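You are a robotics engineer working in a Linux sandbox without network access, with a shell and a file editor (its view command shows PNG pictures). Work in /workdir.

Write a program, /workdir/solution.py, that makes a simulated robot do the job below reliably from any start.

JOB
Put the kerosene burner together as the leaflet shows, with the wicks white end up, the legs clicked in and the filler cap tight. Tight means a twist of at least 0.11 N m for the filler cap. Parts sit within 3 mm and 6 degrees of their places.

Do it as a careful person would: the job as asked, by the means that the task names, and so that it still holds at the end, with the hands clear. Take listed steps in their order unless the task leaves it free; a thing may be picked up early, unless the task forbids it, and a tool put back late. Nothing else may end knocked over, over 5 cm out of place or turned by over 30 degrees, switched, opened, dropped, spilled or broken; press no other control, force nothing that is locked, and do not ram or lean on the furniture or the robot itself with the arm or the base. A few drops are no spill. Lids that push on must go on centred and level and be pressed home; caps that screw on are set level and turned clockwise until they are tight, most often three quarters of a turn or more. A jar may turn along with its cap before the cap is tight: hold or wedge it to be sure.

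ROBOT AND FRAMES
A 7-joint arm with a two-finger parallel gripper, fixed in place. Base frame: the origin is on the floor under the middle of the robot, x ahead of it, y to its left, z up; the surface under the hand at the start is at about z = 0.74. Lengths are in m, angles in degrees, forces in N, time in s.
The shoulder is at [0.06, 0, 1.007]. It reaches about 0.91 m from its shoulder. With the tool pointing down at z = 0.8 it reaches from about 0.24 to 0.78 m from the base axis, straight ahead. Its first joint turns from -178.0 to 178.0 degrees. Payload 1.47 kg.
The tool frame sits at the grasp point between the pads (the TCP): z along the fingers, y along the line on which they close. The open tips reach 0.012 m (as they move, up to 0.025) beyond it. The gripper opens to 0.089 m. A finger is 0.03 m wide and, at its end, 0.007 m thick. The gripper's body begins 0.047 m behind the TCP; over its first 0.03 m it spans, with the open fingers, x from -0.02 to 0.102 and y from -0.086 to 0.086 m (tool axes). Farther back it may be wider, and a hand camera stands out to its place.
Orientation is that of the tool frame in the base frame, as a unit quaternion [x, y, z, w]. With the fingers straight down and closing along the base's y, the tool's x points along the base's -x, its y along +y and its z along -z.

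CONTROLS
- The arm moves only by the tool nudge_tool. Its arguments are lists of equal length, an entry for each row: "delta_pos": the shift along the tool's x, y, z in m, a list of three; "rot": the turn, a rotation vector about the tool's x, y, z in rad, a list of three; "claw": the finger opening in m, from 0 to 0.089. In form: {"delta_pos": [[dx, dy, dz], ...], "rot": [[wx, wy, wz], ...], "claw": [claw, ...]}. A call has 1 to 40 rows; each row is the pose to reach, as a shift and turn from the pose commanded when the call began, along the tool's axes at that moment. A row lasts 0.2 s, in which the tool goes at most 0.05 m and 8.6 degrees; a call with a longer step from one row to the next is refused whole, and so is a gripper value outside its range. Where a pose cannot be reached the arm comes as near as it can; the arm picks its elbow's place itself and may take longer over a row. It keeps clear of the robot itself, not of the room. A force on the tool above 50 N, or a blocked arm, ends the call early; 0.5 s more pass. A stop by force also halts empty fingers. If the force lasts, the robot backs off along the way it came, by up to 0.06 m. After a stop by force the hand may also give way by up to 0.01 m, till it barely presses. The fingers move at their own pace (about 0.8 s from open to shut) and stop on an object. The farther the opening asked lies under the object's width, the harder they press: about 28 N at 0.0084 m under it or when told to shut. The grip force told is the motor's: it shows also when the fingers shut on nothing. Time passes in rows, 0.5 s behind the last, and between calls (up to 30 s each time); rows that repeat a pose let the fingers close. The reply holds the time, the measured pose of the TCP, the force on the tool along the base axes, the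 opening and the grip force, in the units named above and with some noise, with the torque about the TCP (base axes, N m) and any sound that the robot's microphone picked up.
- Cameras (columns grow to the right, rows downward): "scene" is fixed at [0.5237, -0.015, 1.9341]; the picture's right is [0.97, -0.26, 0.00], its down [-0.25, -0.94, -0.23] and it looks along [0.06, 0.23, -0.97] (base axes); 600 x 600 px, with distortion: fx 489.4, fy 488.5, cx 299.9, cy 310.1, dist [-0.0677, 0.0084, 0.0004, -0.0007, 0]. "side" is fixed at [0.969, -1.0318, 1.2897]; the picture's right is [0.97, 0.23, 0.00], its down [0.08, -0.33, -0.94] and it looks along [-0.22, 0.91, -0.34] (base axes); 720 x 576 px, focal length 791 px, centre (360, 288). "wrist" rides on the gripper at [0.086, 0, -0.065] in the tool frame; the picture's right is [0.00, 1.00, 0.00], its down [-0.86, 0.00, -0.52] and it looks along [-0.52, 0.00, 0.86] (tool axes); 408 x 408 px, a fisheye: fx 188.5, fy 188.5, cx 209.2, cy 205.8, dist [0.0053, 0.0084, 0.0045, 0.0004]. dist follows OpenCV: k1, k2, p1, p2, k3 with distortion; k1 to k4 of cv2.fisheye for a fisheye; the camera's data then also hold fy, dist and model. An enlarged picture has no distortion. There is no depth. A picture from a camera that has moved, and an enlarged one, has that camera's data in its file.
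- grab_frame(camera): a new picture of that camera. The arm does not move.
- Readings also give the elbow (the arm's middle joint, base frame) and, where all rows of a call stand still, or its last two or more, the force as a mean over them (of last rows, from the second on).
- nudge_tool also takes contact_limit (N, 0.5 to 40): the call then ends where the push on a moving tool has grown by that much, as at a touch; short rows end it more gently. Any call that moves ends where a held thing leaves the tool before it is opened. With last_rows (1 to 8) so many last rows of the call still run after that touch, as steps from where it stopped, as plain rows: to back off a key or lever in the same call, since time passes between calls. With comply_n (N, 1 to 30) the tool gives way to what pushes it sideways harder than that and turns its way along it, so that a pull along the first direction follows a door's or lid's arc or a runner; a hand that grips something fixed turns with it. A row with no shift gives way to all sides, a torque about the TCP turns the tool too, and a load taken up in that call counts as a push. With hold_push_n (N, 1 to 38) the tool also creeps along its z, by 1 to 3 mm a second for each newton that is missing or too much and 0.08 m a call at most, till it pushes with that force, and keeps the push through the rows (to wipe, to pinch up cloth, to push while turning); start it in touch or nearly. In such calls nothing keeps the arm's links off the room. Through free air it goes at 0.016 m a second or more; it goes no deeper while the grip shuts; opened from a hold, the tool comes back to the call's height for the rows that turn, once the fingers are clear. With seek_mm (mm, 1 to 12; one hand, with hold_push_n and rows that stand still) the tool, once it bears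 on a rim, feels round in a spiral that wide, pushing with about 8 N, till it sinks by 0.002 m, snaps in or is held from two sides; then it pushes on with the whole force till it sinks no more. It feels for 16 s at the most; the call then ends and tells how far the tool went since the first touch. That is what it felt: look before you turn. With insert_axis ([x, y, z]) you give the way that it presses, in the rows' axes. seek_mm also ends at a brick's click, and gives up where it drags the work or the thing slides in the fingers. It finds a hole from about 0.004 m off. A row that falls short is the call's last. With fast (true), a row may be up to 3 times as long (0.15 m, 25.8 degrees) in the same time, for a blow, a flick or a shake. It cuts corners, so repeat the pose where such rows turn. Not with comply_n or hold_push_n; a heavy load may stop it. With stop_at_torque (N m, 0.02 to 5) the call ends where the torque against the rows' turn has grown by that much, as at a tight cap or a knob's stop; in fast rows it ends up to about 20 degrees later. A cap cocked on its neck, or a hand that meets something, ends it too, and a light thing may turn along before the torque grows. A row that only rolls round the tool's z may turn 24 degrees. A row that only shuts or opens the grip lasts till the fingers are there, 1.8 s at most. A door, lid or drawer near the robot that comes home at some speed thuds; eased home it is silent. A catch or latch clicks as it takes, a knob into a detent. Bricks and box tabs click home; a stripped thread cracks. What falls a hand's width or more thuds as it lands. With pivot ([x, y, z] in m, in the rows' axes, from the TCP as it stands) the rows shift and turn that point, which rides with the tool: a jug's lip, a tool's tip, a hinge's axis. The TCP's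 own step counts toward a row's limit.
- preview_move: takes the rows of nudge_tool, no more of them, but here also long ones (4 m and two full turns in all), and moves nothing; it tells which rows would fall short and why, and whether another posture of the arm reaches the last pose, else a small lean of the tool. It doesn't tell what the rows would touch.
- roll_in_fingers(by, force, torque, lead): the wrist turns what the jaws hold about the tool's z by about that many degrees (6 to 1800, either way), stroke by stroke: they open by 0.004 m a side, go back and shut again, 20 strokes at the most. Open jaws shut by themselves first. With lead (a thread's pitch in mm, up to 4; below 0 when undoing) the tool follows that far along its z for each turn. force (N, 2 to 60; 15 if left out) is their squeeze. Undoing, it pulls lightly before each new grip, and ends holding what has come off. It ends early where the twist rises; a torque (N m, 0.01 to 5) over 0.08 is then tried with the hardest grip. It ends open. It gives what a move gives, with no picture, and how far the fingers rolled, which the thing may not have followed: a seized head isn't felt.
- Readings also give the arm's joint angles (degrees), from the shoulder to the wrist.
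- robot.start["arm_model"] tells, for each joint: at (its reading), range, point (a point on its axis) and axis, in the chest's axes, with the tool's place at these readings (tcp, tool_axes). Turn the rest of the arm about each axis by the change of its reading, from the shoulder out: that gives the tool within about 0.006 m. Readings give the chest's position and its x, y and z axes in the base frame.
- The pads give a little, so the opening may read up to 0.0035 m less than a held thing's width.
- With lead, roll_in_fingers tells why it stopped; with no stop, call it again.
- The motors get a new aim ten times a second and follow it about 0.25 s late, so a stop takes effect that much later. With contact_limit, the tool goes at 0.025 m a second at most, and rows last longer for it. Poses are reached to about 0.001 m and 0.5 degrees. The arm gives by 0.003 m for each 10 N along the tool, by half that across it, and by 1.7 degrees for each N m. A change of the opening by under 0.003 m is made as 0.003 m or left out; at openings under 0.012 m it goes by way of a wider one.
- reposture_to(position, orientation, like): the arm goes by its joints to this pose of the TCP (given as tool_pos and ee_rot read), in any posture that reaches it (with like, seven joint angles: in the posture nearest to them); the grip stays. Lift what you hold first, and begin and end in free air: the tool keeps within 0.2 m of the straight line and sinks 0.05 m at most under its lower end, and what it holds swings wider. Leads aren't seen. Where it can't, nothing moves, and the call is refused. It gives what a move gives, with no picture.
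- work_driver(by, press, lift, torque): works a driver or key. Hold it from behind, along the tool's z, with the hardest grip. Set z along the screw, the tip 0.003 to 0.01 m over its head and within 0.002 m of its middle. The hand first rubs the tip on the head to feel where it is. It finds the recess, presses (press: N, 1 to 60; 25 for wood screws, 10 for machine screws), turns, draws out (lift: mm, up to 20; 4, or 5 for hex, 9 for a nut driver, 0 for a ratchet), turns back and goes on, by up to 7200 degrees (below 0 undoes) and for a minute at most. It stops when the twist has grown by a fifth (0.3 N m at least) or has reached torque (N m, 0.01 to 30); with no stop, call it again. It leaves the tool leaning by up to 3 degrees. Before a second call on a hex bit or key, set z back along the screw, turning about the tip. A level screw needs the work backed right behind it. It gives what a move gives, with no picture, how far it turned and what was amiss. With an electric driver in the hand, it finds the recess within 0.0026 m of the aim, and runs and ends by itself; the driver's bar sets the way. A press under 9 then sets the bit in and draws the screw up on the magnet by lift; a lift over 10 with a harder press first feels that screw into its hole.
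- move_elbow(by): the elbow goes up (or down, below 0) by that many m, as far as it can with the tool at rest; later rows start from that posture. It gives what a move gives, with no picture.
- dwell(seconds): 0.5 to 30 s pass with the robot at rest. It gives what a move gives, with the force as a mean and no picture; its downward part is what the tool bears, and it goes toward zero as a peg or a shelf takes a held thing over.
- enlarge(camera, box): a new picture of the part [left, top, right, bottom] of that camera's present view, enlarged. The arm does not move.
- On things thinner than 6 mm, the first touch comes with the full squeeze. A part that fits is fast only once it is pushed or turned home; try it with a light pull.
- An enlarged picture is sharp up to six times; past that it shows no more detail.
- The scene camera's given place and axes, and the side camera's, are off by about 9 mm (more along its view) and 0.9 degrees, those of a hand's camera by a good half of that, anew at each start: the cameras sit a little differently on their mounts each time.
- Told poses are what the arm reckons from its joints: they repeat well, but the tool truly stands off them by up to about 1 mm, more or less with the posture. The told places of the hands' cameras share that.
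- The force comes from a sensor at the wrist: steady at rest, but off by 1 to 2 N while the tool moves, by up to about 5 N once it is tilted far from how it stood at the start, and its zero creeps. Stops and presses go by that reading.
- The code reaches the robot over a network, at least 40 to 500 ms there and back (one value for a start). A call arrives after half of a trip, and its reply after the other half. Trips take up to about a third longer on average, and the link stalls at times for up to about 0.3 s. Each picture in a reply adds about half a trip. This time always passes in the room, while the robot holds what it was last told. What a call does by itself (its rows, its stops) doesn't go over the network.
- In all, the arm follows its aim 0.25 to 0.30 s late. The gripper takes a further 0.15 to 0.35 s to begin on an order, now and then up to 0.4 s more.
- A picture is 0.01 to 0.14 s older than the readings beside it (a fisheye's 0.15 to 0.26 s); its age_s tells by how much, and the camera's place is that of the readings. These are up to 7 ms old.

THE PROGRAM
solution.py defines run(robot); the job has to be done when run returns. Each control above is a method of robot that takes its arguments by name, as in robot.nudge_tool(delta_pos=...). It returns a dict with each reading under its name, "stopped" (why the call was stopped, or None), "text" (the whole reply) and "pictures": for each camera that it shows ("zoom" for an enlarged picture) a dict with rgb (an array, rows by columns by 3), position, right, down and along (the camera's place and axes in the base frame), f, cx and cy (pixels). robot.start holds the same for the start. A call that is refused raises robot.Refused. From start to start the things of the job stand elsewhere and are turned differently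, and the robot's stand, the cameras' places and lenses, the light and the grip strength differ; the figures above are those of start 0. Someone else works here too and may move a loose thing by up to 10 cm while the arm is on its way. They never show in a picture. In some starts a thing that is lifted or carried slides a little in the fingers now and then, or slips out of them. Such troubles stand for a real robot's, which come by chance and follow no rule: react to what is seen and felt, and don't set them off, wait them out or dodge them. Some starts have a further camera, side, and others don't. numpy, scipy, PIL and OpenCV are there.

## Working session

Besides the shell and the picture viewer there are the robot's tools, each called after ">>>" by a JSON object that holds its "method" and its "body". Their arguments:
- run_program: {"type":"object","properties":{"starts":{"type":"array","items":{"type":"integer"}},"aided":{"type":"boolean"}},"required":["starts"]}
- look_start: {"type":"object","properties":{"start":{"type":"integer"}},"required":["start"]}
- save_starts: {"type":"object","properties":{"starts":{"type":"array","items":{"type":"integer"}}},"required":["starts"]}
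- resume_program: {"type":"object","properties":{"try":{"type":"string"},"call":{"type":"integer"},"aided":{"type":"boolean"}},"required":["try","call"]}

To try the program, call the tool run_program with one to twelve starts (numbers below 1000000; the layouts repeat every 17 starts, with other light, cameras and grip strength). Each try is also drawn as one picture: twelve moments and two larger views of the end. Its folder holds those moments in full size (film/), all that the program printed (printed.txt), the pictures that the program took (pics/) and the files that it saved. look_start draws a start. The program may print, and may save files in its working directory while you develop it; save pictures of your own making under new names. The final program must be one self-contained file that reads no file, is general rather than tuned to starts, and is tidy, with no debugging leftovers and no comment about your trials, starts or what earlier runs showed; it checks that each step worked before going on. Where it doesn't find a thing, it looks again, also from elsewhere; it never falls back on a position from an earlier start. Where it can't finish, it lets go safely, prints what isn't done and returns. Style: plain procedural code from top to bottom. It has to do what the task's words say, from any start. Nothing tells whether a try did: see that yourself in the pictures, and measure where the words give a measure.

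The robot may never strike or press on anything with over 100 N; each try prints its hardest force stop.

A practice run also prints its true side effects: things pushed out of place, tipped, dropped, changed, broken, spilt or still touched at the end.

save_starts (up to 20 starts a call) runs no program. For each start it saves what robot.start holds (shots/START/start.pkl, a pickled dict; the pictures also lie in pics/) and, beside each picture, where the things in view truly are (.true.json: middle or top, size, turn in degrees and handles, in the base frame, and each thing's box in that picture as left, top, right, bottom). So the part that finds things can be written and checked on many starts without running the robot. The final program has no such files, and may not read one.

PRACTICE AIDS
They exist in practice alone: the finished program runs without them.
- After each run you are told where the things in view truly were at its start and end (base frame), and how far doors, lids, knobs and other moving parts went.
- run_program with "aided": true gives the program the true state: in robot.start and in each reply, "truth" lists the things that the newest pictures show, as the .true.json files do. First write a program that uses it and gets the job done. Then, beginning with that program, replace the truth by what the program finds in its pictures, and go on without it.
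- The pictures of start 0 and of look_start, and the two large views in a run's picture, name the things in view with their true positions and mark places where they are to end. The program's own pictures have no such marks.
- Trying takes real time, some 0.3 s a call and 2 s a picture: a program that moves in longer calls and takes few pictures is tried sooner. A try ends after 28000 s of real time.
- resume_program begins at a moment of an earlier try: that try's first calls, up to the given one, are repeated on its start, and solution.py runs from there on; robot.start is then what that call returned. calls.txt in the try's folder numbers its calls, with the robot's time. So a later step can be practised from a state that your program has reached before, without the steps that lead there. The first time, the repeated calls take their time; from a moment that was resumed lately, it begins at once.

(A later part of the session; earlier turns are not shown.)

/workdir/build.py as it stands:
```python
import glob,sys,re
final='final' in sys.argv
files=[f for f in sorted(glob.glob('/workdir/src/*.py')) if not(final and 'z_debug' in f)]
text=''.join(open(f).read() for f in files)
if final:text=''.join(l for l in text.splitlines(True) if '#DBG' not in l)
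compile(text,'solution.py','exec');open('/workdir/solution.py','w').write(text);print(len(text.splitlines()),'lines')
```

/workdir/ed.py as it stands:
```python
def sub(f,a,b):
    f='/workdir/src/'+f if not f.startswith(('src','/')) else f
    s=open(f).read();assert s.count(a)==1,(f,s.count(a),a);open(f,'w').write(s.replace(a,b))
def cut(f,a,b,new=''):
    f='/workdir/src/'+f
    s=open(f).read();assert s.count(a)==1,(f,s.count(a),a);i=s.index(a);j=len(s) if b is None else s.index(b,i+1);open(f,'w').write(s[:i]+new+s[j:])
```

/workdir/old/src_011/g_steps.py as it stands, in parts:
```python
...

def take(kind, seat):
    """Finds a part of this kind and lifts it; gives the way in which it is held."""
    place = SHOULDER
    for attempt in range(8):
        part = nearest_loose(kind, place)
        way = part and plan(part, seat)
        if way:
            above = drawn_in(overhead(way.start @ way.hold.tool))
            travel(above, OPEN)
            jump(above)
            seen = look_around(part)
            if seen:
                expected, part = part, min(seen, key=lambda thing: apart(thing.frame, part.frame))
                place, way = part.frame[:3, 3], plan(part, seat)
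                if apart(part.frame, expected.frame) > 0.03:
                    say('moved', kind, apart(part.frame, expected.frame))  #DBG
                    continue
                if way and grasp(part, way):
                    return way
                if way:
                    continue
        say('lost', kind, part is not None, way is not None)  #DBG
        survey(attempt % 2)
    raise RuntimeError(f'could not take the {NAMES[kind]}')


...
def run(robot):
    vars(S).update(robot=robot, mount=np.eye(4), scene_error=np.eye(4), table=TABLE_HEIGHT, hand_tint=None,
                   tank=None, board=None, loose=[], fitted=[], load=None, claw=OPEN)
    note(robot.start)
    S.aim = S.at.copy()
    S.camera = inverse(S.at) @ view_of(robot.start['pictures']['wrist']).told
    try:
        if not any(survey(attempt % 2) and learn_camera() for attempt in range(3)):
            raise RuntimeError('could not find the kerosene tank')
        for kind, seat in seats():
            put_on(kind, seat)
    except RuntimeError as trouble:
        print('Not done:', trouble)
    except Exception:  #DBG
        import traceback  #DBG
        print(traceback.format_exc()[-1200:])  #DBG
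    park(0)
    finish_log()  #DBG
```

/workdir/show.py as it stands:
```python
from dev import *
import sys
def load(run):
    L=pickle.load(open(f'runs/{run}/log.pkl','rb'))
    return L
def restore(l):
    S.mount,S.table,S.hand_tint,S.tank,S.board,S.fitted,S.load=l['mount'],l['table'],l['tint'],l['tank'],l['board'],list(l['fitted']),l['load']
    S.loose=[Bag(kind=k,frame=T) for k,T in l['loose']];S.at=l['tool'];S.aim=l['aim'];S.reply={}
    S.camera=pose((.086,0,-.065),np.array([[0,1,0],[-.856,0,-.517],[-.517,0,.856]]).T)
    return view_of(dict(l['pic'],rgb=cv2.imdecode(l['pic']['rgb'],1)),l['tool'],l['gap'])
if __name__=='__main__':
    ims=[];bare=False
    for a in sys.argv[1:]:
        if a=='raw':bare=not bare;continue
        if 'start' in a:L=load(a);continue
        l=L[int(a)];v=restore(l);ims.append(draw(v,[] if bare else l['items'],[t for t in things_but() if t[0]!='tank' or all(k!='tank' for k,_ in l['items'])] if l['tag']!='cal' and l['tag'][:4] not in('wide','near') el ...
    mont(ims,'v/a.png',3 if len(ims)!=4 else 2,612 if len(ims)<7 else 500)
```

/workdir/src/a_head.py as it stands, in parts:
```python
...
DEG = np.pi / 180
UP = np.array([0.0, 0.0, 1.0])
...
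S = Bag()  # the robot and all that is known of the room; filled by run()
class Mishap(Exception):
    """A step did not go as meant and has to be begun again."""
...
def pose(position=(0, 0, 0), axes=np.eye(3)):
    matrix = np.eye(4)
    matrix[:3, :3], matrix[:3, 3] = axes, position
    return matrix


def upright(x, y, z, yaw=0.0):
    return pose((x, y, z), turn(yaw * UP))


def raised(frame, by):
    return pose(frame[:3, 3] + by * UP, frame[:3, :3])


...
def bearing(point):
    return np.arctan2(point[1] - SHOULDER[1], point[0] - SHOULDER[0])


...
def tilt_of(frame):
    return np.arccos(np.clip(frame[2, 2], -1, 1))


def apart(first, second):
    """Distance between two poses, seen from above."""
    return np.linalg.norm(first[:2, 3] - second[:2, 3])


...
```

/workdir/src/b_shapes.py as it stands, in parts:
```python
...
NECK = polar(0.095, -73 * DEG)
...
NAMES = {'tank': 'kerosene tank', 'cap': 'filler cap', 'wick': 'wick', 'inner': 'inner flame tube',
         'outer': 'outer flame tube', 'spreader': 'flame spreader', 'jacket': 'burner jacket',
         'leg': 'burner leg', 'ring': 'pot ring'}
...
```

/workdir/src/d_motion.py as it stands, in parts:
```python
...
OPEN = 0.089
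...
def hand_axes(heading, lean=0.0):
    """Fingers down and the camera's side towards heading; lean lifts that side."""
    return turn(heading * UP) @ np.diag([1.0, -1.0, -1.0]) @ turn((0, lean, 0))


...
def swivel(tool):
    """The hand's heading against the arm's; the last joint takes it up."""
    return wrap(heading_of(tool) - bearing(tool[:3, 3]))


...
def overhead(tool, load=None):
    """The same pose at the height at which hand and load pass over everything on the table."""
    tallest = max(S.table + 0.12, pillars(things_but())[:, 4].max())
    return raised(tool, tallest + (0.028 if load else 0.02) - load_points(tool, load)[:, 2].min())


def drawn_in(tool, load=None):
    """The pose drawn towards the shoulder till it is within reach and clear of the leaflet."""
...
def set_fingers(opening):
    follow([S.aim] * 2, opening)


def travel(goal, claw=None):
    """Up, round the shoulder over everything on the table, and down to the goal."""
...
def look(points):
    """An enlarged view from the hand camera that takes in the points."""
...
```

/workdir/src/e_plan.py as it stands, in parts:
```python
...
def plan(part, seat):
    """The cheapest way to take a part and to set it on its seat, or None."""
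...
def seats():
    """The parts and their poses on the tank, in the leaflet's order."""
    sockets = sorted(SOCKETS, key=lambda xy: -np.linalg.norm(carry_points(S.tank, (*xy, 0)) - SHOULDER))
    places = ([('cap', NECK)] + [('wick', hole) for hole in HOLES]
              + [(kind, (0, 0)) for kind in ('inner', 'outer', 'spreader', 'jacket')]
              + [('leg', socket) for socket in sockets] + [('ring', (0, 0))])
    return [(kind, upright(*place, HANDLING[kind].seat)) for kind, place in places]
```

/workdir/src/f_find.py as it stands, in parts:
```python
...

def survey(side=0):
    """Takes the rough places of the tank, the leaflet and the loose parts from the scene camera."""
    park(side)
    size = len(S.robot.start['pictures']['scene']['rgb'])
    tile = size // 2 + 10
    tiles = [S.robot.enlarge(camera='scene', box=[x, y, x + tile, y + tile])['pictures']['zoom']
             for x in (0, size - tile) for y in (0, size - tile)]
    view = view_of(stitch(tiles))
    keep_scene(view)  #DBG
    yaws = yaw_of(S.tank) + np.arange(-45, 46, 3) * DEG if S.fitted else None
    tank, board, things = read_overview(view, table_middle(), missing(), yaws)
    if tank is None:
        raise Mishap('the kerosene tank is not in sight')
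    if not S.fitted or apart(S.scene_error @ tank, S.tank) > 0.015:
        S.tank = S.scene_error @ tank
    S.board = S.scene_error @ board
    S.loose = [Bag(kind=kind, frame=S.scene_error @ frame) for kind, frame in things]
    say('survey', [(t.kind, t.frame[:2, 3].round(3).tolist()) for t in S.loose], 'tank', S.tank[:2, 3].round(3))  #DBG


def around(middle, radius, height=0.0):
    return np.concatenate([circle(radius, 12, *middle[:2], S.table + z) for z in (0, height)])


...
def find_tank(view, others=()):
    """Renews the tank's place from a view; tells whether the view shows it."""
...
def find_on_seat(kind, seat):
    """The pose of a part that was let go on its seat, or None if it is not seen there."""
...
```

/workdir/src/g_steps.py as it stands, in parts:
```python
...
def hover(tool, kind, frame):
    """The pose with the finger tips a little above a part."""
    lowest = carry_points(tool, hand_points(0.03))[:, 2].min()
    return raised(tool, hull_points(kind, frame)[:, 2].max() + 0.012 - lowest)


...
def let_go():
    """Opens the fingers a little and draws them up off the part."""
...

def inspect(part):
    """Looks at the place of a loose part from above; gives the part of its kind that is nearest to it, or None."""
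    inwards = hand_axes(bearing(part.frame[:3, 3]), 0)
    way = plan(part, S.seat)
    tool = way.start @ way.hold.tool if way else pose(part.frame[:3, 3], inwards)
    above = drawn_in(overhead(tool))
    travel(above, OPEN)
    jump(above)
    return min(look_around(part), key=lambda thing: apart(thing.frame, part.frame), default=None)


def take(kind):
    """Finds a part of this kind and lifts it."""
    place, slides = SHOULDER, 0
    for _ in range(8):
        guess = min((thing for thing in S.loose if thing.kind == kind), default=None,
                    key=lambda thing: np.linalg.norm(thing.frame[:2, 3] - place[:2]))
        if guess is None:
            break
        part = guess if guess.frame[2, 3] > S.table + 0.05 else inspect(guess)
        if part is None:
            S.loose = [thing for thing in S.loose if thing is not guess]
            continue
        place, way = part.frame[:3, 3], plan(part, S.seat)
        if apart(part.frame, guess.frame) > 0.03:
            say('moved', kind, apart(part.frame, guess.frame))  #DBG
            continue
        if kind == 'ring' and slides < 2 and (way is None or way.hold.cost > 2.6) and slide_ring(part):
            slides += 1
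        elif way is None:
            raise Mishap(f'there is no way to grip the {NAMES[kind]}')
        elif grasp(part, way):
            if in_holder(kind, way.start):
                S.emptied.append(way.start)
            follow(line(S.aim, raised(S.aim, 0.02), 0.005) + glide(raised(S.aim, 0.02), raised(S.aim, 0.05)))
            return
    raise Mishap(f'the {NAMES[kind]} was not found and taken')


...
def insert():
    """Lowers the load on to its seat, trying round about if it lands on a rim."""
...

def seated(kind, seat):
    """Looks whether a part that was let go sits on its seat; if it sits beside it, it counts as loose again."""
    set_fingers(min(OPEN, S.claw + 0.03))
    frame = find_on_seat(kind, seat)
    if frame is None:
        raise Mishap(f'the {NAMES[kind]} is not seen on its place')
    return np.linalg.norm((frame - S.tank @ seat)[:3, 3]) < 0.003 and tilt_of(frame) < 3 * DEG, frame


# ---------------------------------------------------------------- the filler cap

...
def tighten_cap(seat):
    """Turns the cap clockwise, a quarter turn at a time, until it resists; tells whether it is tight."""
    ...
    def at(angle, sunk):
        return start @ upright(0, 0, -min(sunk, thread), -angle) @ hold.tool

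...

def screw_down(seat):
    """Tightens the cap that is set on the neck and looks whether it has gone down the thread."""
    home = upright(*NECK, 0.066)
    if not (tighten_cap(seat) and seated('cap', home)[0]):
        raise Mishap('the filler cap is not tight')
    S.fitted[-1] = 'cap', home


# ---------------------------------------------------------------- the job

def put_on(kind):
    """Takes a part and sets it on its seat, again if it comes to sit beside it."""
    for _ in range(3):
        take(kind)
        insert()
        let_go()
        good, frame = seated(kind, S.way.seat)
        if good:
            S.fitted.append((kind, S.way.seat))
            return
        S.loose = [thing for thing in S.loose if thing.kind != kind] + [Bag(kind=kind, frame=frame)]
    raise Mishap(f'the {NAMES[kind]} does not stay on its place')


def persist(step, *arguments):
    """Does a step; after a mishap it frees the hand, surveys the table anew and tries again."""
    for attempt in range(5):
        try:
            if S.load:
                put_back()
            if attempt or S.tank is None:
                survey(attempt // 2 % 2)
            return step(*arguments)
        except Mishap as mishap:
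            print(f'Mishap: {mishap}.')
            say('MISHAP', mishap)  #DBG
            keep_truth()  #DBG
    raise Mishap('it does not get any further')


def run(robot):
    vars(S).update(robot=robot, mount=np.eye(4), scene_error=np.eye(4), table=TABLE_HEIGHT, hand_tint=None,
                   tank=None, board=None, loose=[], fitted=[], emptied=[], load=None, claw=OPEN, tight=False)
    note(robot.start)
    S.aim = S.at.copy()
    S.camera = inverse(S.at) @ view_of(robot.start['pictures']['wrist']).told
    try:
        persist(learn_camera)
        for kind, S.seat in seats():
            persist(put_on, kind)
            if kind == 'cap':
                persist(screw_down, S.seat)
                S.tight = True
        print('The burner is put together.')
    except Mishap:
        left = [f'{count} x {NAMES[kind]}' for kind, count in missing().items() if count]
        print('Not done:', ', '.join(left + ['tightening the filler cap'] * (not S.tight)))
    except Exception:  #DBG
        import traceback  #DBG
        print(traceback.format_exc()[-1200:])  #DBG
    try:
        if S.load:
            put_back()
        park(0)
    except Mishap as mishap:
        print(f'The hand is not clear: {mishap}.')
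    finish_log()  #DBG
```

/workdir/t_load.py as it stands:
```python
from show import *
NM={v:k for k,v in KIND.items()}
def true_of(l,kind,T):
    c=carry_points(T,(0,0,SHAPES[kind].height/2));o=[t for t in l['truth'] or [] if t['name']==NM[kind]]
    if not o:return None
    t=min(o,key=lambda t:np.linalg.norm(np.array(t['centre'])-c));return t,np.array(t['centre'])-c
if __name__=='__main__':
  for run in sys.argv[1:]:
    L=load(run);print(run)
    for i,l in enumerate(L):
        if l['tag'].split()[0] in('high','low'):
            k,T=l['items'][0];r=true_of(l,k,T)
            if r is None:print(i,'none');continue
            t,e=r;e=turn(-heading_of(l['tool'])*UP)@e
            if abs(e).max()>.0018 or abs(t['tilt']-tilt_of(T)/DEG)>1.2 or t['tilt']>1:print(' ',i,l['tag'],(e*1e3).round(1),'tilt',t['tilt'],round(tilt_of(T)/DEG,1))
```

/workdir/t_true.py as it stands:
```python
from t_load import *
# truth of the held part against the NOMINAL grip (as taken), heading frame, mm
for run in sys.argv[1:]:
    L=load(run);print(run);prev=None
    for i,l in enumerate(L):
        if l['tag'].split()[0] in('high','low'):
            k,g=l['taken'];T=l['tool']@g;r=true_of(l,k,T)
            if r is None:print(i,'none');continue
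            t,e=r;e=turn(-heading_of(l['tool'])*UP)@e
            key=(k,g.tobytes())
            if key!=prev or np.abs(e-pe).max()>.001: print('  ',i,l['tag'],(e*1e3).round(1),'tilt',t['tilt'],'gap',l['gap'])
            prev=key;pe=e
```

```bash
cd /workdir; python3 - <<'EOF'
from ed import *
cut('g_steps.py','def seated','# ---------------------------------------------------------------- the filler','''def misplaced(kind, seat):
    """Looks at a part that was let go on its seat; gives its pose if it sits beside it, and else None."""
    set_fingers(min(OPEN, S.claw + 0.03))
    frames = []
    for spin in (0, 50 * DEG, -100 * DEG):
        if spin:
            axes = hand_axes(bearing(S.at[:3, 3]) + np.clip(swivel(S.aim) + spin, -150 * DEG, 150 * DEG))
            travel(drawn_in(overhead(pose((S.tank @ seat)[:3, 3], axes), (kind, pose(0.02 * UP)))), OPEN)
            find_tank(look(around(S.tank[:3, 3], 0.15, 0.06)), [(kind, S.tank @ seat)])
        frame = find_on_seat(kind, seat)
        if frame is not None:
            if np.linalg.norm((frame - S.tank @ seat)[:3, 3]) < 0.003 and tilt_of(frame) < 3 * DEG:
                return None
            frames.append(frame)
    if not frames:
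        raise Mishap(f'the {NAMES[kind]} is not seen on its place')
    return frames[0]


''')
sub('g_steps.py',"""            travel(drawn_in(overhead(pose((S.tank @ seat)[:3, 3], axes), (kind, pose(0.02 * UP)))), OPEN)
""","""            above = hover(pose((S.tank @ seat)[:3, 3], axes), kind, raised(S.tank @ seat, 0.02))
            travel(drawn_in(max(above, overhead(above), key=lambda tool: tool[2, 3])), OPEN)
""")
cut('g_steps.py','def screw_down','def persist','''def screw_down(seat):
    """Tightens the cap that is set on the neck and looks whether it has gone down the thread."""
    home = upright(*NECK, 0.066)
    if not tighten_cap(seat) or misplaced('cap', home) is not None:
        raise Mishap('the filler cap is not tight')
    S.fitted[-1], S.tight = ('cap', home), True


# ---------------------------------------------------------------- the job

def put_on(kind, seat):
    """Takes a part and sets it on its seat, again if it comes to sit beside it."""
    for _ in range(3):
        take(kind, seat)
        insert()
        let_go()
        frame = None if kind == 'leg' else misplaced(kind, S.way.seat)
        if frame is None:
            S.fitted.append((kind, S.way.seat))
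            return
        S.loose.append(Bag(kind=kind, frame=frame))
    raise Mishap(f'the {NAMES[kind]} does not stay on its place')


''')
sub('g_steps.py','''        for kind, S.seat in seats():
            persist(put_on, kind)
            if kind == 'cap':
                persist(screw_down, S.seat)
                S.tight = True
''','''        for kind, seat in seats():
            persist(put_on, kind, seat)
            if kind == 'cap':
                persist(screw_down, seat)
''')
sub('g_steps.py','def inspect(part):','def inspect(part, seat):')
sub('g_steps.py','''    inwards = hand_axes(bearing(part.frame[:3, 3]), 0)
    way = plan(part, S.seat)
    tool = way.start @ way.hold.tool if way else pose(part.frame[:3, 3], inwards)
''','''    way = plan(part, seat)
    tool = way.start @ way.hold.tool if way else pose(part.frame[:3, 3], hand_axes(bearing(part.frame[:3, 3])))
''')
sub('g_steps.py','def take(kind):','def take(kind, seat):')
sub('g_steps.py','''key=lambda thing: np.linalg.norm(thing.frame[:2, 3] - place[:2]))''','''key=lambda thing: (not on_burner(thing), np.linalg.norm(thing.frame[:2, 3] - place[:2])))''')
sub('g_steps.py','guess if guess.frame[2, 3] > S.table + 0.05 else inspect(guess)','guess if on_burner(guess) else inspect(guess, seat)')
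sub('g_steps.py','plan(part, S.seat)','plan(part, seat)')
sub('f_find.py','def survey(','''def on_burner(part):
    return part.frame[2, 3] > S.table + 0.04 and apart(part.frame, S.tank) < 0.12


def survey(''')
sub('f_find.py','''    S.loose = [Bag(kind=kind, frame=S.scene_error @ frame) for kind, frame in things]
''','''    S.loose = list(filter(on_burner, S.loose)) + [Bag(kind=kind, frame=S.scene_error @ frame) for kind, frame in things]
''')
EOF
python3 build.py; sed -i 's/l\[.tag.\].split()\[0\] in/l["tag"].split()[0] in/' t_true.py
```

```text
1583 lines
```

>>> {"method": "run_program", "body": {"starts": [6,9,13,14,2,12,15,16], "aided": true}}

```text
start 6: the program ran to its end; ended at 847 s after 395 calls; force stops 0; side effects: none; picture: runs/012_start6/film.png
truly, at the start (base frame, m): kerosene tank middle [0.642, -0.172, 0.788], turned 83.0 degrees; wick tube middle [0.449, 0.092, 0.771], turned -90.0 degrees; wick tube middle [0.448, 0.05, 0.771], turned -90.0 degrees; wick tube middle [0.448, 0.008, 0.771], turned -90.0 degrees; wick tube middle [0.491, 0.092, 0.771], turned -90.0 degrees; wick tube middle [0.49, 0.05, 0.771], turned -90.0 degrees; wick tube middle [0.49, 0.008, 0.771], turned -90.0 degrees; inner flame tube middle [0.495, 0.259, 0.775], turned -135.0 degrees; outer flame tube middle [0.747, 0.056, 0.778], turned 180.0 degrees; burner jacket middle [0.631, 0.22, 0.788], turned 72.0 degrees; flame spreader middle [0.479, -0.654, 0.752], turned -16.0 degrees; pot ring middle [0.679, -0.489, 0.756], turned -93.0 degrees; burner leg middle [0.497, -0.352, 0.813], turned -92.0 degrees; burner leg middle [0.495, -0.402, 0.813], turned -92.0 degrees; burner leg middle [0.493, -0.452, 0.813], turned -92.0 degrees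; filler cap middle [0.448, -0.54, 0.748], turned 89.0 degrees
truly, at the end (base frame, m): kerosene tank middle [0.642, -0.173, 0.788], turned 82.0 degrees; wick tube middle [0.606, -0.186, 0.833], turned 172.0 degrees; wick tube middle [0.61, -0.152, 0.833], turned -83.0 degrees; wick tube middle [0.642, -0.139, 0.833], turned -105.0 degrees; wick tube middle [0.67, -0.159, 0.833], turned -173.0 degrees; wick tube middle [0.665, -0.194, 0.833], turned -83.0 degrees; wick tube middle [0.632, -0.207, 0.833], turned -137.0 degrees; inner flame tube middle [0.638, -0.173, 0.865], turned 175.0 degrees; outer flame tube middle [0.637, -0.173, 0.862], turned 158.0 degrees; burner jacket middle [0.637, -0.173, 0.866], turned 41.0 degrees; flame spreader middle [0.637, -0.173, 0.905], turned 29.0 degrees; pot ring middle [0.637, -0.172, 0.941], turned -158.0 degrees; burner leg middle [0.675, -0.262, 0.869], turned -73.0 degrees; burner leg middle [0.697, -0.095, 0.869], turned -50.0 degrees; burner leg middle [0.541, -0.16, 0.869], turned -79.0 degrees; filler cap middle [0.731, -0.157, 0.814], turned 136.0 degrees
The burner is put together.
fitted 15 time 846.7

start 9: the program ran to its end; ended at 770 s after 397 calls; force stops 0; side effects: none; picture: runs/012_start9/film.png
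truly, at the start (base frame, m): kerosene tank middle [0.611, 0.111, 0.788], turned -40.0 degrees; wick tube middle [0.279, 0.243, 0.771], turned -60.0 degrees; wick tube middle [0.3, 0.207, 0.771], turned -60.0 degrees; wick tube middle [0.321, 0.17, 0.771], turned -60.0 degrees; wick tube middle [0.316, 0.264, 0.771], turned -60.0 degrees; wick tube middle [0.337, 0.228, 0.771], turned -60.0 degrees; wick tube middle [0.357, 0.191, 0.771], turned -60.0 degrees; inner flame tube middle [0.36, 0.514, 0.775], turned -58.0 degrees; outer flame tube middle [0.441, 0.289, 0.778], turned 122.0 degrees; burner jacket middle [0.523, 0.439, 0.788], turned 38.0 degrees; flame spreader middle [0.848, -0.274, 0.752], turned 68.0 degrees; pot ring middle [0.845, -0.025, 0.756], turned -46.0 degrees; burner leg middle [0.63, -0.132, 0.813], turned -31.0 degrees; burner leg middle [0.673, -0.157, 0.813], turned -31.0 degrees; burner leg middle [0.716, -0.183, 0.813], turned -31.0 degrees; filler cap middle [0.574, -0.091, 0.748], turned 62.0 degrees
truly, at the end (base frame, m): kerosene tank middle [0.612, 0.112, 0.788], turned -40.0 degrees; wick tube middle [0.621, 0.149, 0.833], turned -130.0 degrees; wick tube middle [0.647, 0.127, 0.833], turned -25.0 degrees; wick tube middle [0.642, 0.093, 0.833], turned -133.0 degrees; wick tube middle [0.609, 0.081, 0.833], turned -115.0 degrees; wick tube middle [0.583, 0.103, 0.833], turned -24.0 degrees; wick tube middle [0.588, 0.137, 0.833], turned -103.0 degrees; inner flame tube middle [0.616, 0.115, 0.865], turned -104.0 degrees; outer flame tube middle [0.615, 0.116, 0.862], turned 93.0 degrees; burner jacket middle [0.615, 0.116, 0.866], turned 5.0 degrees; flame spreader middle [0.616, 0.115, 0.905], turned 84.0 degrees;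 pot ring middle [0.615, 0.115, 0.941], turned -40.0 degrees; burner leg middle [0.677, 0.19, 0.869], turned 4.0 degrees; burner leg middle [0.649, 0.024, 0.869], turned -1.0 degrees; burner leg middle [0.519, 0.131, 0.869], turned 4.0 degrees; filler cap middle [0.579, 0.027, 0.814], turned 116.0 degrees
The burner is put together.
fitted 15 time 770.1

start 13: the program ran to its end; ended at 793 s after 333 calls; force stops 0; side effects: none; picture: runs/012_start13/film.png
truly, at the start (base frame, m): kerosene tank middle [0.629, 0.262, 0.788], turned -60.0 degrees; wick tube middle [0.32, 0.351, 0.771], turned -44.0 degrees; wick tube middle [0.35, 0.322, 0.771], turned -44.0 degrees; wick tube middle [0.38, 0.292, 0.771], turned -44.0 degrees; wick tube middle [0.349, 0.381, 0.771], turned -44.0 degrees; wick tube middle [0.379, 0.352, 0.771], turned -44.0 degrees; wick tube middle [0.409, 0.323, 0.771], turned -44.0 degrees; inner flame tube middle [0.347, 0.547, 0.775], turned 100.0 degrees; outer flame tube middle [0.479, 0.461, 0.778], turned -130.0 degrees; burner jacket middle [0.433, 0.676, 0.788], turned -1.0 degrees; flame spreader middle [0.849, -0.192, 0.752], turned 8.0 degrees; pot ring middle [0.894, 0.048, 0.756], turned -147.0 degrees; burner leg middle [0.66, 0.015, 0.813], turned -40.0 degrees; burner leg middle [0.698, -0.017, 0.813], turned -40.0 degrees; burner leg middle [0.736, -0.049, 0.813], turned -40.0 degrees; filler cap middle [0.472, 0.143, 0.748], turned 103.0 degrees
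truly, at the end (base frame, m): kerosene tank middle [0.63, 0.261, 0.788], turned -59.0 degrees; wick tube middle [0.668, 0.263, 0.833], turned -51.0 degrees; wick tube middle [0.651, 0.234, 0.833], turned -104.0 degrees; wick tube middle [0.4, 0.302, 0.766], turned -60.0 degrees; wick tube middle [0.599, 0.263, 0.833], turned -67.0 degrees; wick tube middle [0.65, 0.293, 0.833], turned 176.0 degrees; wick tube middle [0.615, 0.292, 0.833], turned -74.0 degrees; inner flame tube middle [0.347, 0.547, 0.775], turned 100.0 degrees; outer flame tube middle [0.479, 0.461, 0.778], turned -130.0 degrees; burner jacket middle [0.433, 0.676, 0.788], turned -1.0 degrees; flame spreader middle [0.849, -0.192, 0.752], turned 8.0 degrees; pot ring middle [0.894, 0.048, 0.756], turned -147.0 degrees; burner leg middle [0.66, 0.015, 0.813], turned -40.0 degrees; burner leg middle [0.698, -0.017, 0.813], turned -40.0 degrees; burner leg middle [0.736, -0.049, 0.813], turned -40.0 degrees; filler cap middle [0.569, 0.193, 0.814], turned 139.0 degrees
Mishap: the wick does not go on to its place.
Mishap: the wick was not found and taken.
Mishap: the wick was not found and taken.
Mishap: the wick was not found and taken.
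Mishap: the wick was not found and taken.
Mishap: the wick was not found and taken.
Not done: 1 x flame spreader, 1 x pot ring, 1 x burner jacket, 1 x outer flame tube, 1 x inner flame tube, 3 x burner leg, 1 x wick
fitted 6 time 793.0

start 14: the program ran to its end; ended at 896 s after 424 calls; force stops 0; side effects: none; picture: runs/012_start14/film.png
truly, at the start (base frame, m): kerosene tank middle [0.667, 0.152, 0.788], turned -42.0 degrees; wick tube middle [0.354, 0.298, 0.771], turned -43.0 degrees; wick tube middle [0.385, 0.269, 0.771], turned -43.0 degrees; wick tube middle [0.415, 0.24, 0.771], turned -43.0 degrees; wick tube middle [0.383, 0.328, 0.771], turned -43.0 degrees; wick tube middle [0.414, 0.299, 0.771], turned -43.0 degrees; wick tube middle [0.444, 0.27, 0.771], turned -43.0 degrees; inner flame tube middle [0.24, 0.337, 0.775], turned 74.0 degrees; outer flame tube middle [0.722, 0.4, 0.778], turned 178.0 degrees; burner jacket middle [0.494, 0.556, 0.788], turned -6.0 degrees; flame spreader middle [0.875, -0.263, 0.752], turned -98.0 degrees; pot ring middle [0.926, -0.028, 0.756], turned -40.0 degrees; burner leg middle [0.692, -0.092, 0.813], turned -37.0 degrees; burner leg middle [0.732, -0.122, 0.813], turned -37.0 degrees; burner leg middle [0.772, -0.152, 0.813], turned -37.0 degrees; filler cap middle [0.529, 0.026, 0.748], turned -140.0 degrees
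truly, at the end (base frame, m): kerosene tank middle [0.588, 0.19, 0.788], turned -42.0 degrees; wick tube middle [0.616, 0.17, 0.833], turned -130.0 degrees; wick tube middle [0.624, 0.203, 0.833], turned 5.0 degrees; wick tube middle [0.597, 0.227, 0.833], turned -107.0 degrees; wick tube middle [0.565, 0.216, 0.833], turned -63.0 degrees; wick tube middle [0.557, 0.182, 0.833], turned -25.0 degrees; wick tube middle [0.583, 0.16, 0.833], turned -91.0 degrees; inner flame tube middle [0.591, 0.192, 0.865], turned 27.0 degrees; outer flame tube middle [0.59, 0.192, 0.862], turned 146.0 degrees; burner jacket middle [0.591, 0.193, 0.866], turned -52.0 degrees; flame spreader middle [0.59, 0.193, 0.905], turned -68.0 degrees; pot ring middle [0.59, 0.192, 0.941], turned -42.0 degrees; burner leg middle [0.655, 0.265, 0.869], turned 1.0 degrees; burner leg middle [0.62, 0.1, 0.869], turned -4.0 degrees; burner leg middle [0.495, 0.213, 0.869], turned -8.0 degrees; filler cap middle [0.55, 0.106, 0.814], turned -81.0 degrees
The burner is put together.
fitted 15 time 896.2

start 2: the program ran to its end; ended at 1053 s after 424 calls; force stops 0; side effects: none; picture: runs/012_start2/film.png
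truly, at the start (base frame, m): kerosene tank middle [0.66, 0.146, 0.788], turned -133.0 degrees; wick tube middle [0.298, 0.213, 0.771], turned -56.0 degrees; wick tube middle [0.321, 0.178, 0.771], turned -56.0 degrees; wick tube middle [0.345, 0.143, 0.771], turned -56.0 degrees; wick tube middle [0.333, 0.236, 0.771], turned -56.0 degrees; wick tube middle [0.356, 0.202, 0.771], turned -56.0 degrees; wick tube middle [0.379, 0.167, 0.771], turned -56.0 degrees; inner flame tube middle [0.428, 0.251, 0.775], turned 30.0 degrees; outer flame tube middle [0.574, 0.389, 0.778], turned 119.0 degrees; burner jacket middle [0.305, 0.45, 0.788], turned -179.0 degrees; flame spreader middle [0.824, -0.287, 0.752], turned -83.0 degrees; pot ring middle [0.876, -0.085, 0.756], turned -42.0 degrees; burner leg middle [0.633, -0.084, 0.813], turned -49.0 degrees; burner leg middle [0.665, -0.122, 0.813], turned -49.0 degrees; burner leg middle [0.698, -0.16, 0.813], turned -49.0 degrees; filler cap middle [0.535, 0.002, 0.748], turned 165.0 degrees
truly, at the end (base frame, m): kerosene tank middle [0.661, 0.146, 0.788], turned -133.0 degrees; wick tube middle [0.698, 0.135, 0.833], turned -71.0 degrees; wick tube middle [0.641, 0.117, 0.833], turned -77.0 degrees; wick tube middle [0.674, 0.11, 0.833], turned -83.0 degrees; wick tube middle [0.63, 0.15, 0.833], turned -17.0 degrees; wick tube middle [0.688, 0.168, 0.833], turned -180.0 degrees; wick tube middle [0.653, 0.176, 0.833], turned -84.0 degrees; inner flame tube middle [0.664, 0.143, 0.865], turned 8.0 degrees; outer flame tube middle [0.664, 0.143, 0.862], turned 90.0 degrees; burner jacket middle [0.664, 0.143, 0.866], turned 130.0 degrees; flame spreader middle [0.664, 0.144, 0.905], turned -54.0 degrees;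 pot ring middle [0.664, 0.144, 0.941], turned -133.0 degrees; burner leg middle [0.735, 0.077, 0.869], turned -29.0 degrees; burner leg middle [0.686, 0.238, 0.869], turned -16.0 degrees; burner leg middle [0.571, 0.115, 0.869], turned -46.0 degrees; filler cap middle [0.578, 0.185, 0.814], turned 162.0 degrees
Mishap: the inner flame tube slipped out of the fingers.
The burner is put together.
fitted 15 time 1052.8

start 12: the program ran to its end; ended at 873 s after 417 calls; force stops 0; side effects: none; picture: runs/012_start12/film.png
truly, at the start (base frame, m): kerosene tank middle [0.647, 0.131, 0.788], turned -35.0 degrees; wick tube middle [0.316, 0.267, 0.771], turned -43.0 degrees; wick tube middle [0.347, 0.238, 0.771], turned -43.0 degrees; wick tube middle [0.377, 0.21, 0.771], turned -43.0 degrees; wick tube middle [0.345, 0.298, 0.771], turned -43.0 degrees; wick tube middle [0.375, 0.269, 0.771], turned -43.0 degrees; wick tube middle [0.406, 0.24, 0.771], turned -43.0 degrees; inner flame tube middle [0.357, 0.399, 0.775], turned 89.0 degrees; outer flame tube middle [0.526, 0.334, 0.778], turned 177.0 degrees; burner jacket middle [0.426, 0.52, 0.788], turned 117.0 degrees; flame spreader middle [0.848, -0.278, 0.752], turned 68.0 degrees; pot ring middle [0.881, -0.066, 0.756], turned -133.0 degrees; burner leg middle [0.673, -0.141, 0.813], turned -52.0 degrees; burner leg middle [0.704, -0.18, 0.813], turned -52.0 degrees; burner leg middle [0.735, -0.219, 0.813], turned -52.0 degrees; filler cap middle [0.567, -0.05, 0.748], turned 69.0 degrees
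truly, at the end (base frame, m): kerosene tank middle [0.647, 0.131, 0.788], turned -35.0 degrees; wick tube middle [0.678, 0.114, 0.833], turned -117.0 degrees; wick tube middle [0.68, 0.148, 0.833], turned -18.0 degrees; wick tube middle [0.652, 0.168, 0.833], turned -94.0 degrees; wick tube middle [0.621, 0.153, 0.833], turned -26.0 degrees; wick tube middle [0.618, 0.119, 0.833], turned -10.0 degrees; wick tube middle [0.646, 0.099, 0.833], turned -76.0 degrees; inner flame tube middle [0.649, 0.134, 0.865], turned 44.0 degrees; outer flame tube middle [0.649, 0.133, 0.862], turned 155.0 degrees; burner jacket middle [0.65, 0.133, 0.866], turned 79.0 degrees; flame spreader middle [0.648, 0.135, 0.905], turned 61.0 degrees; pot ring middle [0.649, 0.134, 0.941], turned -35.0 degrees; burner leg middle [0.705, 0.214, 0.869], turned -23.0 degrees; burner leg middle [0.69, 0.046, 0.869], turned -36.0 degrees; burner leg middle [0.553, 0.143, 0.869], turned -13.0 degrees; filler cap middle [0.62, 0.044, 0.814], turned 130.0 degrees
Mishap: the wick was not found and taken.
The burner is put together.
fitted 15 time 873.0

start 15: the program ran to its end; ended at 883 s after 416 calls; force stops 0; side effects: none; picture: runs/012_start15/film.png
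truly, at the start (base frame, m): kerosene tank middle [0.667, 0.144, 0.788], turned 132.0 degrees; wick tube middle [0.291, 0.209, 0.771], turned -39.0 degrees; wick tube middle [0.324, 0.183, 0.771], turned -39.0 degrees; wick tube middle [0.356, 0.157, 0.771], turned -39.0 degrees; wick tube middle [0.317, 0.242, 0.771], turned -39.0 degrees; wick tube middle [0.35, 0.216, 0.771], turned -39.0 degrees; wick tube middle [0.383, 0.19, 0.771], turned -39.0 degrees; inner flame tube middle [0.389, 0.377, 0.775], turned -156.0 degrees; outer flame tube middle [0.459, 0.263, 0.778], turned -79.0 degrees; burner jacket middle [0.577, 0.489, 0.788], turned 0.0 degrees; flame spreader middle [0.82, -0.322, 0.752], turned -118.0 degrees; pot ring middle [0.872, -0.052, 0.756], turned -34.0 degrees; burner leg middle [0.643, -0.12, 0.813], turned -49.0 degrees; burner leg middle [0.676, -0.158, 0.813], turned -49.0 degrees; burner leg middle [0.709, -0.195, 0.813], turned -49.0 degrees; filler cap middle [0.508, 0.066, 0.748], turned -177.0 degrees
truly, at the end (base frame, m): kerosene tank middle [0.669, 0.145, 0.788], turned 131.0 degrees; wick tube middle [0.643, 0.169, 0.833], turned -103.0 degrees; wick tube middle [0.632, 0.135, 0.833], turned 2.0 degrees; wick tube middle [0.655, 0.11, 0.833], turned -105.0 degrees; wick tube middle [0.689, 0.116, 0.833], turned -43.0 degrees; wick tube middle [0.699, 0.148, 0.833], turned 4.0 degrees; wick tube middle [0.678, 0.175, 0.833], turned -89.0 degrees; inner flame tube middle [0.666, 0.142, 0.865], turned 163.0 degrees; outer flame tube middle [0.667, 0.142, 0.862], turned -101.0 degrees; burner jacket middle [0.666, 0.143, 0.866], turned -7.0 degrees; flame spreader middle [0.666, 0.143, 0.905], turned -84.0 degrees;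 pot ring middle [0.665, 0.143, 0.941], turned -109.0 degrees; burner leg middle [0.757, 0.111, 0.869], turned -24.0 degrees; burner leg middle [0.647, 0.238, 0.869], turned -20.0 degrees; burner leg middle [0.593, 0.079, 0.869], turned -23.0 degrees; filler cap middle [0.716, 0.223, 0.814], turned -146.0 degrees
The burner is put together.
fitted 15 time 882.7

start 16: the program ran to its end; ended at 1028 s after 479 calls; force stops 0; side effects: none; picture: runs/012_start16/film.png
truly, at the start (base frame, m): kerosene tank middle [0.622, 0.096, 0.788], turned -46.0 degrees; wick tube middle [0.352, 0.221, 0.771], turned -54.0 degrees; wick tube middle [0.377, 0.187, 0.771], turned -54.0 degrees; wick tube middle [0.402, 0.153, 0.771], turned -54.0 degrees; wick tube middle [0.386, 0.246, 0.771], turned -54.0 degrees; wick tube middle [0.411, 0.212, 0.771], turned -54.0 degrees; wick tube middle [0.436, 0.178, 0.771], turned -54.0 degrees; inner flame tube middle [0.223, 0.332, 0.775], turned 144.0 degrees; outer flame tube middle [0.468, 0.317, 0.778], turned -113.0 degrees; burner jacket middle [0.515, 0.553, 0.788], turned 65.0 degrees; flame spreader middle [0.856, -0.268, 0.752], turned 64.0 degrees; pot ring middle [0.907, -0.062, 0.756], turned 44.0 degrees; burner leg middle [0.649, -0.125, 0.813], turned -39.0 degrees; burner leg middle [0.688, -0.157, 0.813], turned -39.0 degrees; burner leg middle [0.726, -0.189, 0.813], turned -39.0 degrees; filler cap middle [0.558, -0.101, 0.748], turned 153.0 degrees
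truly, at the end (base frame, m): kerosene tank middle [0.623, 0.096, 0.788], turned -47.0 degrees; wick tube middle [0.66, 0.107, 0.833], turned -33.0 degrees; wick tube middle [0.65, 0.074, 0.833], turned -101.0 degrees; wick tube middle [0.636, 0.132, 0.833], turned -110.0 degrees; wick tube middle [0.602, 0.124, 0.833], turned -77.0 degrees; wick tube middle [0.593, 0.09, 0.833], turned 4.0 degrees; wick tube middle [0.615, 0.066, 0.833], turned -92.0 degrees; inner flame tube middle [0.626, 0.099, 0.865], turned 95.0 degrees; outer flame tube middle [0.627, 0.099, 0.862], turned -141.0 degrees; burner jacket middle [0.626, 0.1, 0.866], turned 65.0 degrees; flame spreader middle [0.626, 0.099, 0.905], turned 77.0 degrees; pot ring middle [0.626, 0.099, 0.941], turned 74.0 degrees; burner leg middle [0.696, 0.166, 0.869], turned -19.0 degrees; burner leg middle [0.648, 0.005, 0.869], turned -11.0 degrees; burner leg middle [0.533, 0.127, 0.869], turned -10.0 degrees; filler cap middle [0.579, 0.016, 0.814], turned -180.0 degrees
Mishap: the hand camera does not show the kerosene tank.
The burner is put together.
fitted 15 time 1028.1
```

```bash
cd /workdir; grep -v "  find" runs/012_start13/log.txt | cut -c1-200 | sed -n '/gripped cap/,$p' | grep -v stroke | tail -52; echo; grep -B8 -A6 MISHAP runs/012_start12/log.txt | cut -c1-250;  grep -B30 -A12 MISHAP runs/012_start16/log.txt | cut -c1-150
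```

```text
[494] #41 low wick tank 0.96 [-0.2  0. ] 0.0
[501] insert wick True short 0.2 [-0.6, 0.9, 0.9] 0.012
[508] #42 seat wick 0.89 [-0.085  0.262 -0.953] 0.43
[519] #43 wide wick
[526] #44 near wick 0.84 [ 0.038  0.582 -0.048]
[534] gripped wick 0.012 27.90 lean 0
[542] #45 high wick tank 0.91 [0.1 0. ] -0.0
[545] #46 low wick tank 0.93 [0.2 0. ] 0.0
[553] insert wick True short 0.0 [-0.2, 0.3, 0.6] 0.012
[560] #47 seat wick 0.87 [-0.584 -0.359 -0.166] 0.56
[569] #48 wide wick
[575] #49 near wick 0.86 [ 0.407  0.078 -0.062]
[582] gripped wick 0.012 27.50 lean 0
[592] #50 high wick tank 0.93 [-0.1 -0. ] -0.0
[595] #51 low wick tank 0.95 [-0.   0.1] 0.0
[602] insert wick True short 0.2 [-0.4, 0.4, 0.5] 0.012
[609] #52 seat wick 0.87 [-0.287 -0.241 -0.812] 0.53
[619] #53 wide wick
[619] MISHAP the wick was not found and taken
[619] #54 mishap
[626] #55 scene
[626] survey [('spreader', [0.848, -0.194]), ('ring', [0.892, 0.044]), ('jacket', [0.441, 0.674]), ('outer', [0.484, 0.459]), ('inner', [0.354, 0.546]), ('leg', [0.732, -0.049]), ('leg', [0.697, -0.01
[643] #56 wide wick
[643] MISHAP the wick was not found and taken
[643] #57 mishap
[649] #58 scene
[649] survey [('spreader', [0.848, -0.194]), ('ring', [0.892, 0.044]), ('jacket', [0.441, 0.674]), ('outer', [0.484, 0.459]), ('inner', [0.354, 0.546]), ('leg', [0.732, -0.049]), ('leg', [0.697, -0.01
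[665] #59 wide wick
[671] #60 near wick 0.73 [-4.6 -1.9 -0. ]
[678] gripped wick 0.0 22.60 lean 0
[680] MISSED wick -0.39
[690] #61 wide wick
[697] #62 near wick 0.67 [7.6 6.8 0. ]
[704] gripped wick 0.0 20.00 lean 0
[706] MISSED wick -0.19
[716] #63 wide wick
[716] MISHAP the wick was not found and taken
[716] #64 mishap
[722] #65 scene
[722] survey [('spreader', [0.848, -0.194]), ('ring', [0.892, 0.044]), ('jacket', [0.441, 0.674]), ('outer', [0.484, 0.459]), ('inner', [0.354, 0.546]), ('leg', [0.732, -0.049]), ('leg', [0.697, -0.01
[738] #66 wide wick
[738] MISHAP the wick was not found and taken
[738] #67 mishap
[744] #68 scene
[744] survey [('spreader', [0.848, -0.194]), ('ring', [0.892, 0.044]), ('jacket', [0.441, 0.674]), ('outer', [0.484, 0.459]), ('inner', [0.354, 0.546]), ('leg', [0.732, -0.049]), ('leg', [0.697, -0.01
[762] #69 wide wick
[767] #70 near wick 0.65 [-0.525  0.751 -0.021]
[774] gripped wick 0.0 22.70 lean 0
[776] MISSED wick 0.31
[786] #71 wide wick
[786] MISHAP the wick was not found and taken
[786] #72 mishap

[408] gripped wick 0.0119 27.80 lean 0
[417] #37 high wick tank 0.86 [ 0.1 -0.2] -0.0
[419] #38 low wick tank 0.93 [-0.2  0. ] 0.0
[426] insert wick True short 0.9 [-0.1, -0.2, 1.0] 0.0116
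[432] #39 seat wick 0.87 [-0.317 -0.581 -0.65 ] 0.28
[442]   find inner [0.17, 0.17, 0.12]
[442]   find wick [0.16, 0.24, 0.31]
[442] #40 wide wick
[442] MISHAP the wick was not found and taken
[442] #41 mishap
[448] #42 scene
[448] survey [('spreader', [0.855, -0.27]), ('ring', [0.885, -0.06]), ('jacket', [0.421, 0.516]), ('outer', [0.525, 0.331]), ('inner', [0.354, 0.393]), ('leg', [0.742, -0.216]), ('leg', [0.711, -0.177]), ('leg', [0.679, -0.141]), ('wick', [0.408, 0.2
[463]   find outer [0.15, 0.67, 0.12]
[463]   find inner [0.09, 0.23, 0.12]
[463]   find wick [0.76, 0.31, 0.32]
[5] #0 scene
[5] survey [('spreader', [0.844, -0.283]), ('cap', [0.55, -0.111]), ('ring', [0.898, -0.077]), ('jacket', [0.518, 0.541]), ('outer', [0.466, 0.307]), 
[15] #1 cal 0.47
[21] #2 cal 0.45
[27] #3 cal 0.49
[33] #4 cal 0.54
[38] #5 cal 0.43
[43] #6 cal 0.55
[50] #7 cal 0.46
[56] #8 cal 0.45
[62] #9 cal 0.43
[67] #10 cal 0.46
[74] #11 cal 0.51
[79] #12 cal 0.43
[84] #13 cal 0.53
[90] #14 cal 0.44
[90] MISHAP the hand camera does not show the kerosene tank
[90] #15 mishap
[96] #16 scene
[96] survey [('spreader', [0.844, -0.283]), ('cap', [0.55, -0.111]), ('ring', [0.898, -0.077]), ('jacket', [0.518, 0.541]), ('outer', [0.466, 0.307]),
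[107] #17 cal 0.48
[113] #18 cal 0.44
[119] #19 cal 0.48
[125] #20 cal 0.55
[133] #21 cal 0.44
[133] #22 cal 0.51
[140] #23 cal 0.49
[140] #24 cal 0.57
[145] #25 cal 0.33
```

```bash
cd /workdir; grep -v "  find" runs/012_start13/log.txt | cut -c1-200 | sed -n '/gripped cap/,/MISHAP/p' | grep -v stroke | tail -22; python3 t_true.py 012_start13 | tail -12; grep "cal \|mount" runs/012_start16/log.txt | tail -22 | tr '\n' ' '; python3 show.py 012_start16 1 2 4 012_start12 40 41 012_start13 53 60 
```

```text
[105] #14 seat cap 0.88 [ 0.041 -0.24   0.503] 1.11
[225] twists [0.16 0.17 0.15 0.13 0.33]
[230] #15 seat cap 0.86 [ 0.773 -0.554 -0.847] 1.06
[240] #16 wide wick
[249] #17 near wick 0.61 [-2.7  6.3  0. ]
[256] gripped wick 0.012 27.80 lean 0
[265] #18 high wick tank 0.92 [ 0.6 -1. ] 0.3
[268] #19 low wick tank 0.93 [-0.   0.3] 0.0
[274] insert wick True short 23.6 [0.0, 0.3, 0.7] 0.0115
[275] #20 low wick tank 0.94 [-0.  0.] -0.0
[281] insert wick True short 23.7 [0.0, 0.1, 0.7] 0.0115
[282] #21 low wick tank 0.94 [0. 0.] 0.0
[288] insert wick True short 23.6 [0.0, 0.3, 0.5] 0.0115
[290] #22 low wick tank 0.94 [-0.3  0. ] -0.0
[296] insert wick True short 23.7 [0.0, 0.1, 0.8] 0.0115
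[297] #23 low wick tank 0.94 [0. 0.] -0.0
[303] insert wick True short 24.1 [0.2, 0.4, 0.5] 0.0115
[304] #24 low wick tank 0.93 [0.1 0. ] -0.0
[310] insert wick True short 23.7 [0.2, 0.3, 0.9] 0.0115
[312] #25 low wick tank 0.94 [ 0.2 -0. ] 0.0
[317] insert wick True short 23.8 [0.2, 0.4, 0.5] 0.0115
[319] MISHAP the wick does not go on to its place
012_start13
   12 high cap [-1.2  0.7 -0.9] tilt 0 gap 0.03
   18 high wick [-9.2  0.9 -0.5] tilt 1 gap 0.0115
   19 low wick [-10.2   0.5  -0.3] tilt 1 gap 0.0115
   24 low wick [-10.4   0.1  -0.7] tilt 4 gap 0.0115
   30 high wick [-0.2  0.9 -0.9] tilt 1 gap 0.012
   35 high wick [ 0.4  1.1 -0.2] tilt 1 gap 0.012
   40 high wick [-0.6 -0.6 -0.8] tilt 0 gap 0.012
   45 high wick [-0.8  1.3 -0.5] tilt 1 gap 0.012
   50 high wick [ 0.7  0.4 -0.1] tilt 1 gap 0.012
[125] #20 cal 0.55 [133] #21 cal 0.44 [133] #22 cal 0.51 [140] #23 cal 0.49 [140] #24 cal 0.57 [145] #25 cal 0.33 [145] #26 cal 0.45 [154] #27 cal 0.47 [154] #28 cal 0.58 [159] #29 cal 0.32 [159] #30 cal 0.44 [168] #31 cal 0.37 [168] #32 cal 0.48 [174] #33 cal 0.35 [174] #34 cal 0.53 [182] #35 cal 0.40 [182] #36 cal 0.55 [188] #37 cal 0.43 [188] #38 cal 0.43 [194] #39 cal 0.34 [194] #40 cal 0.41 [194] mount [ 3.4 -3.  10.4] [0.626 0.1   0.74 ] [0.78 0.69 0.73 0.91] 
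```

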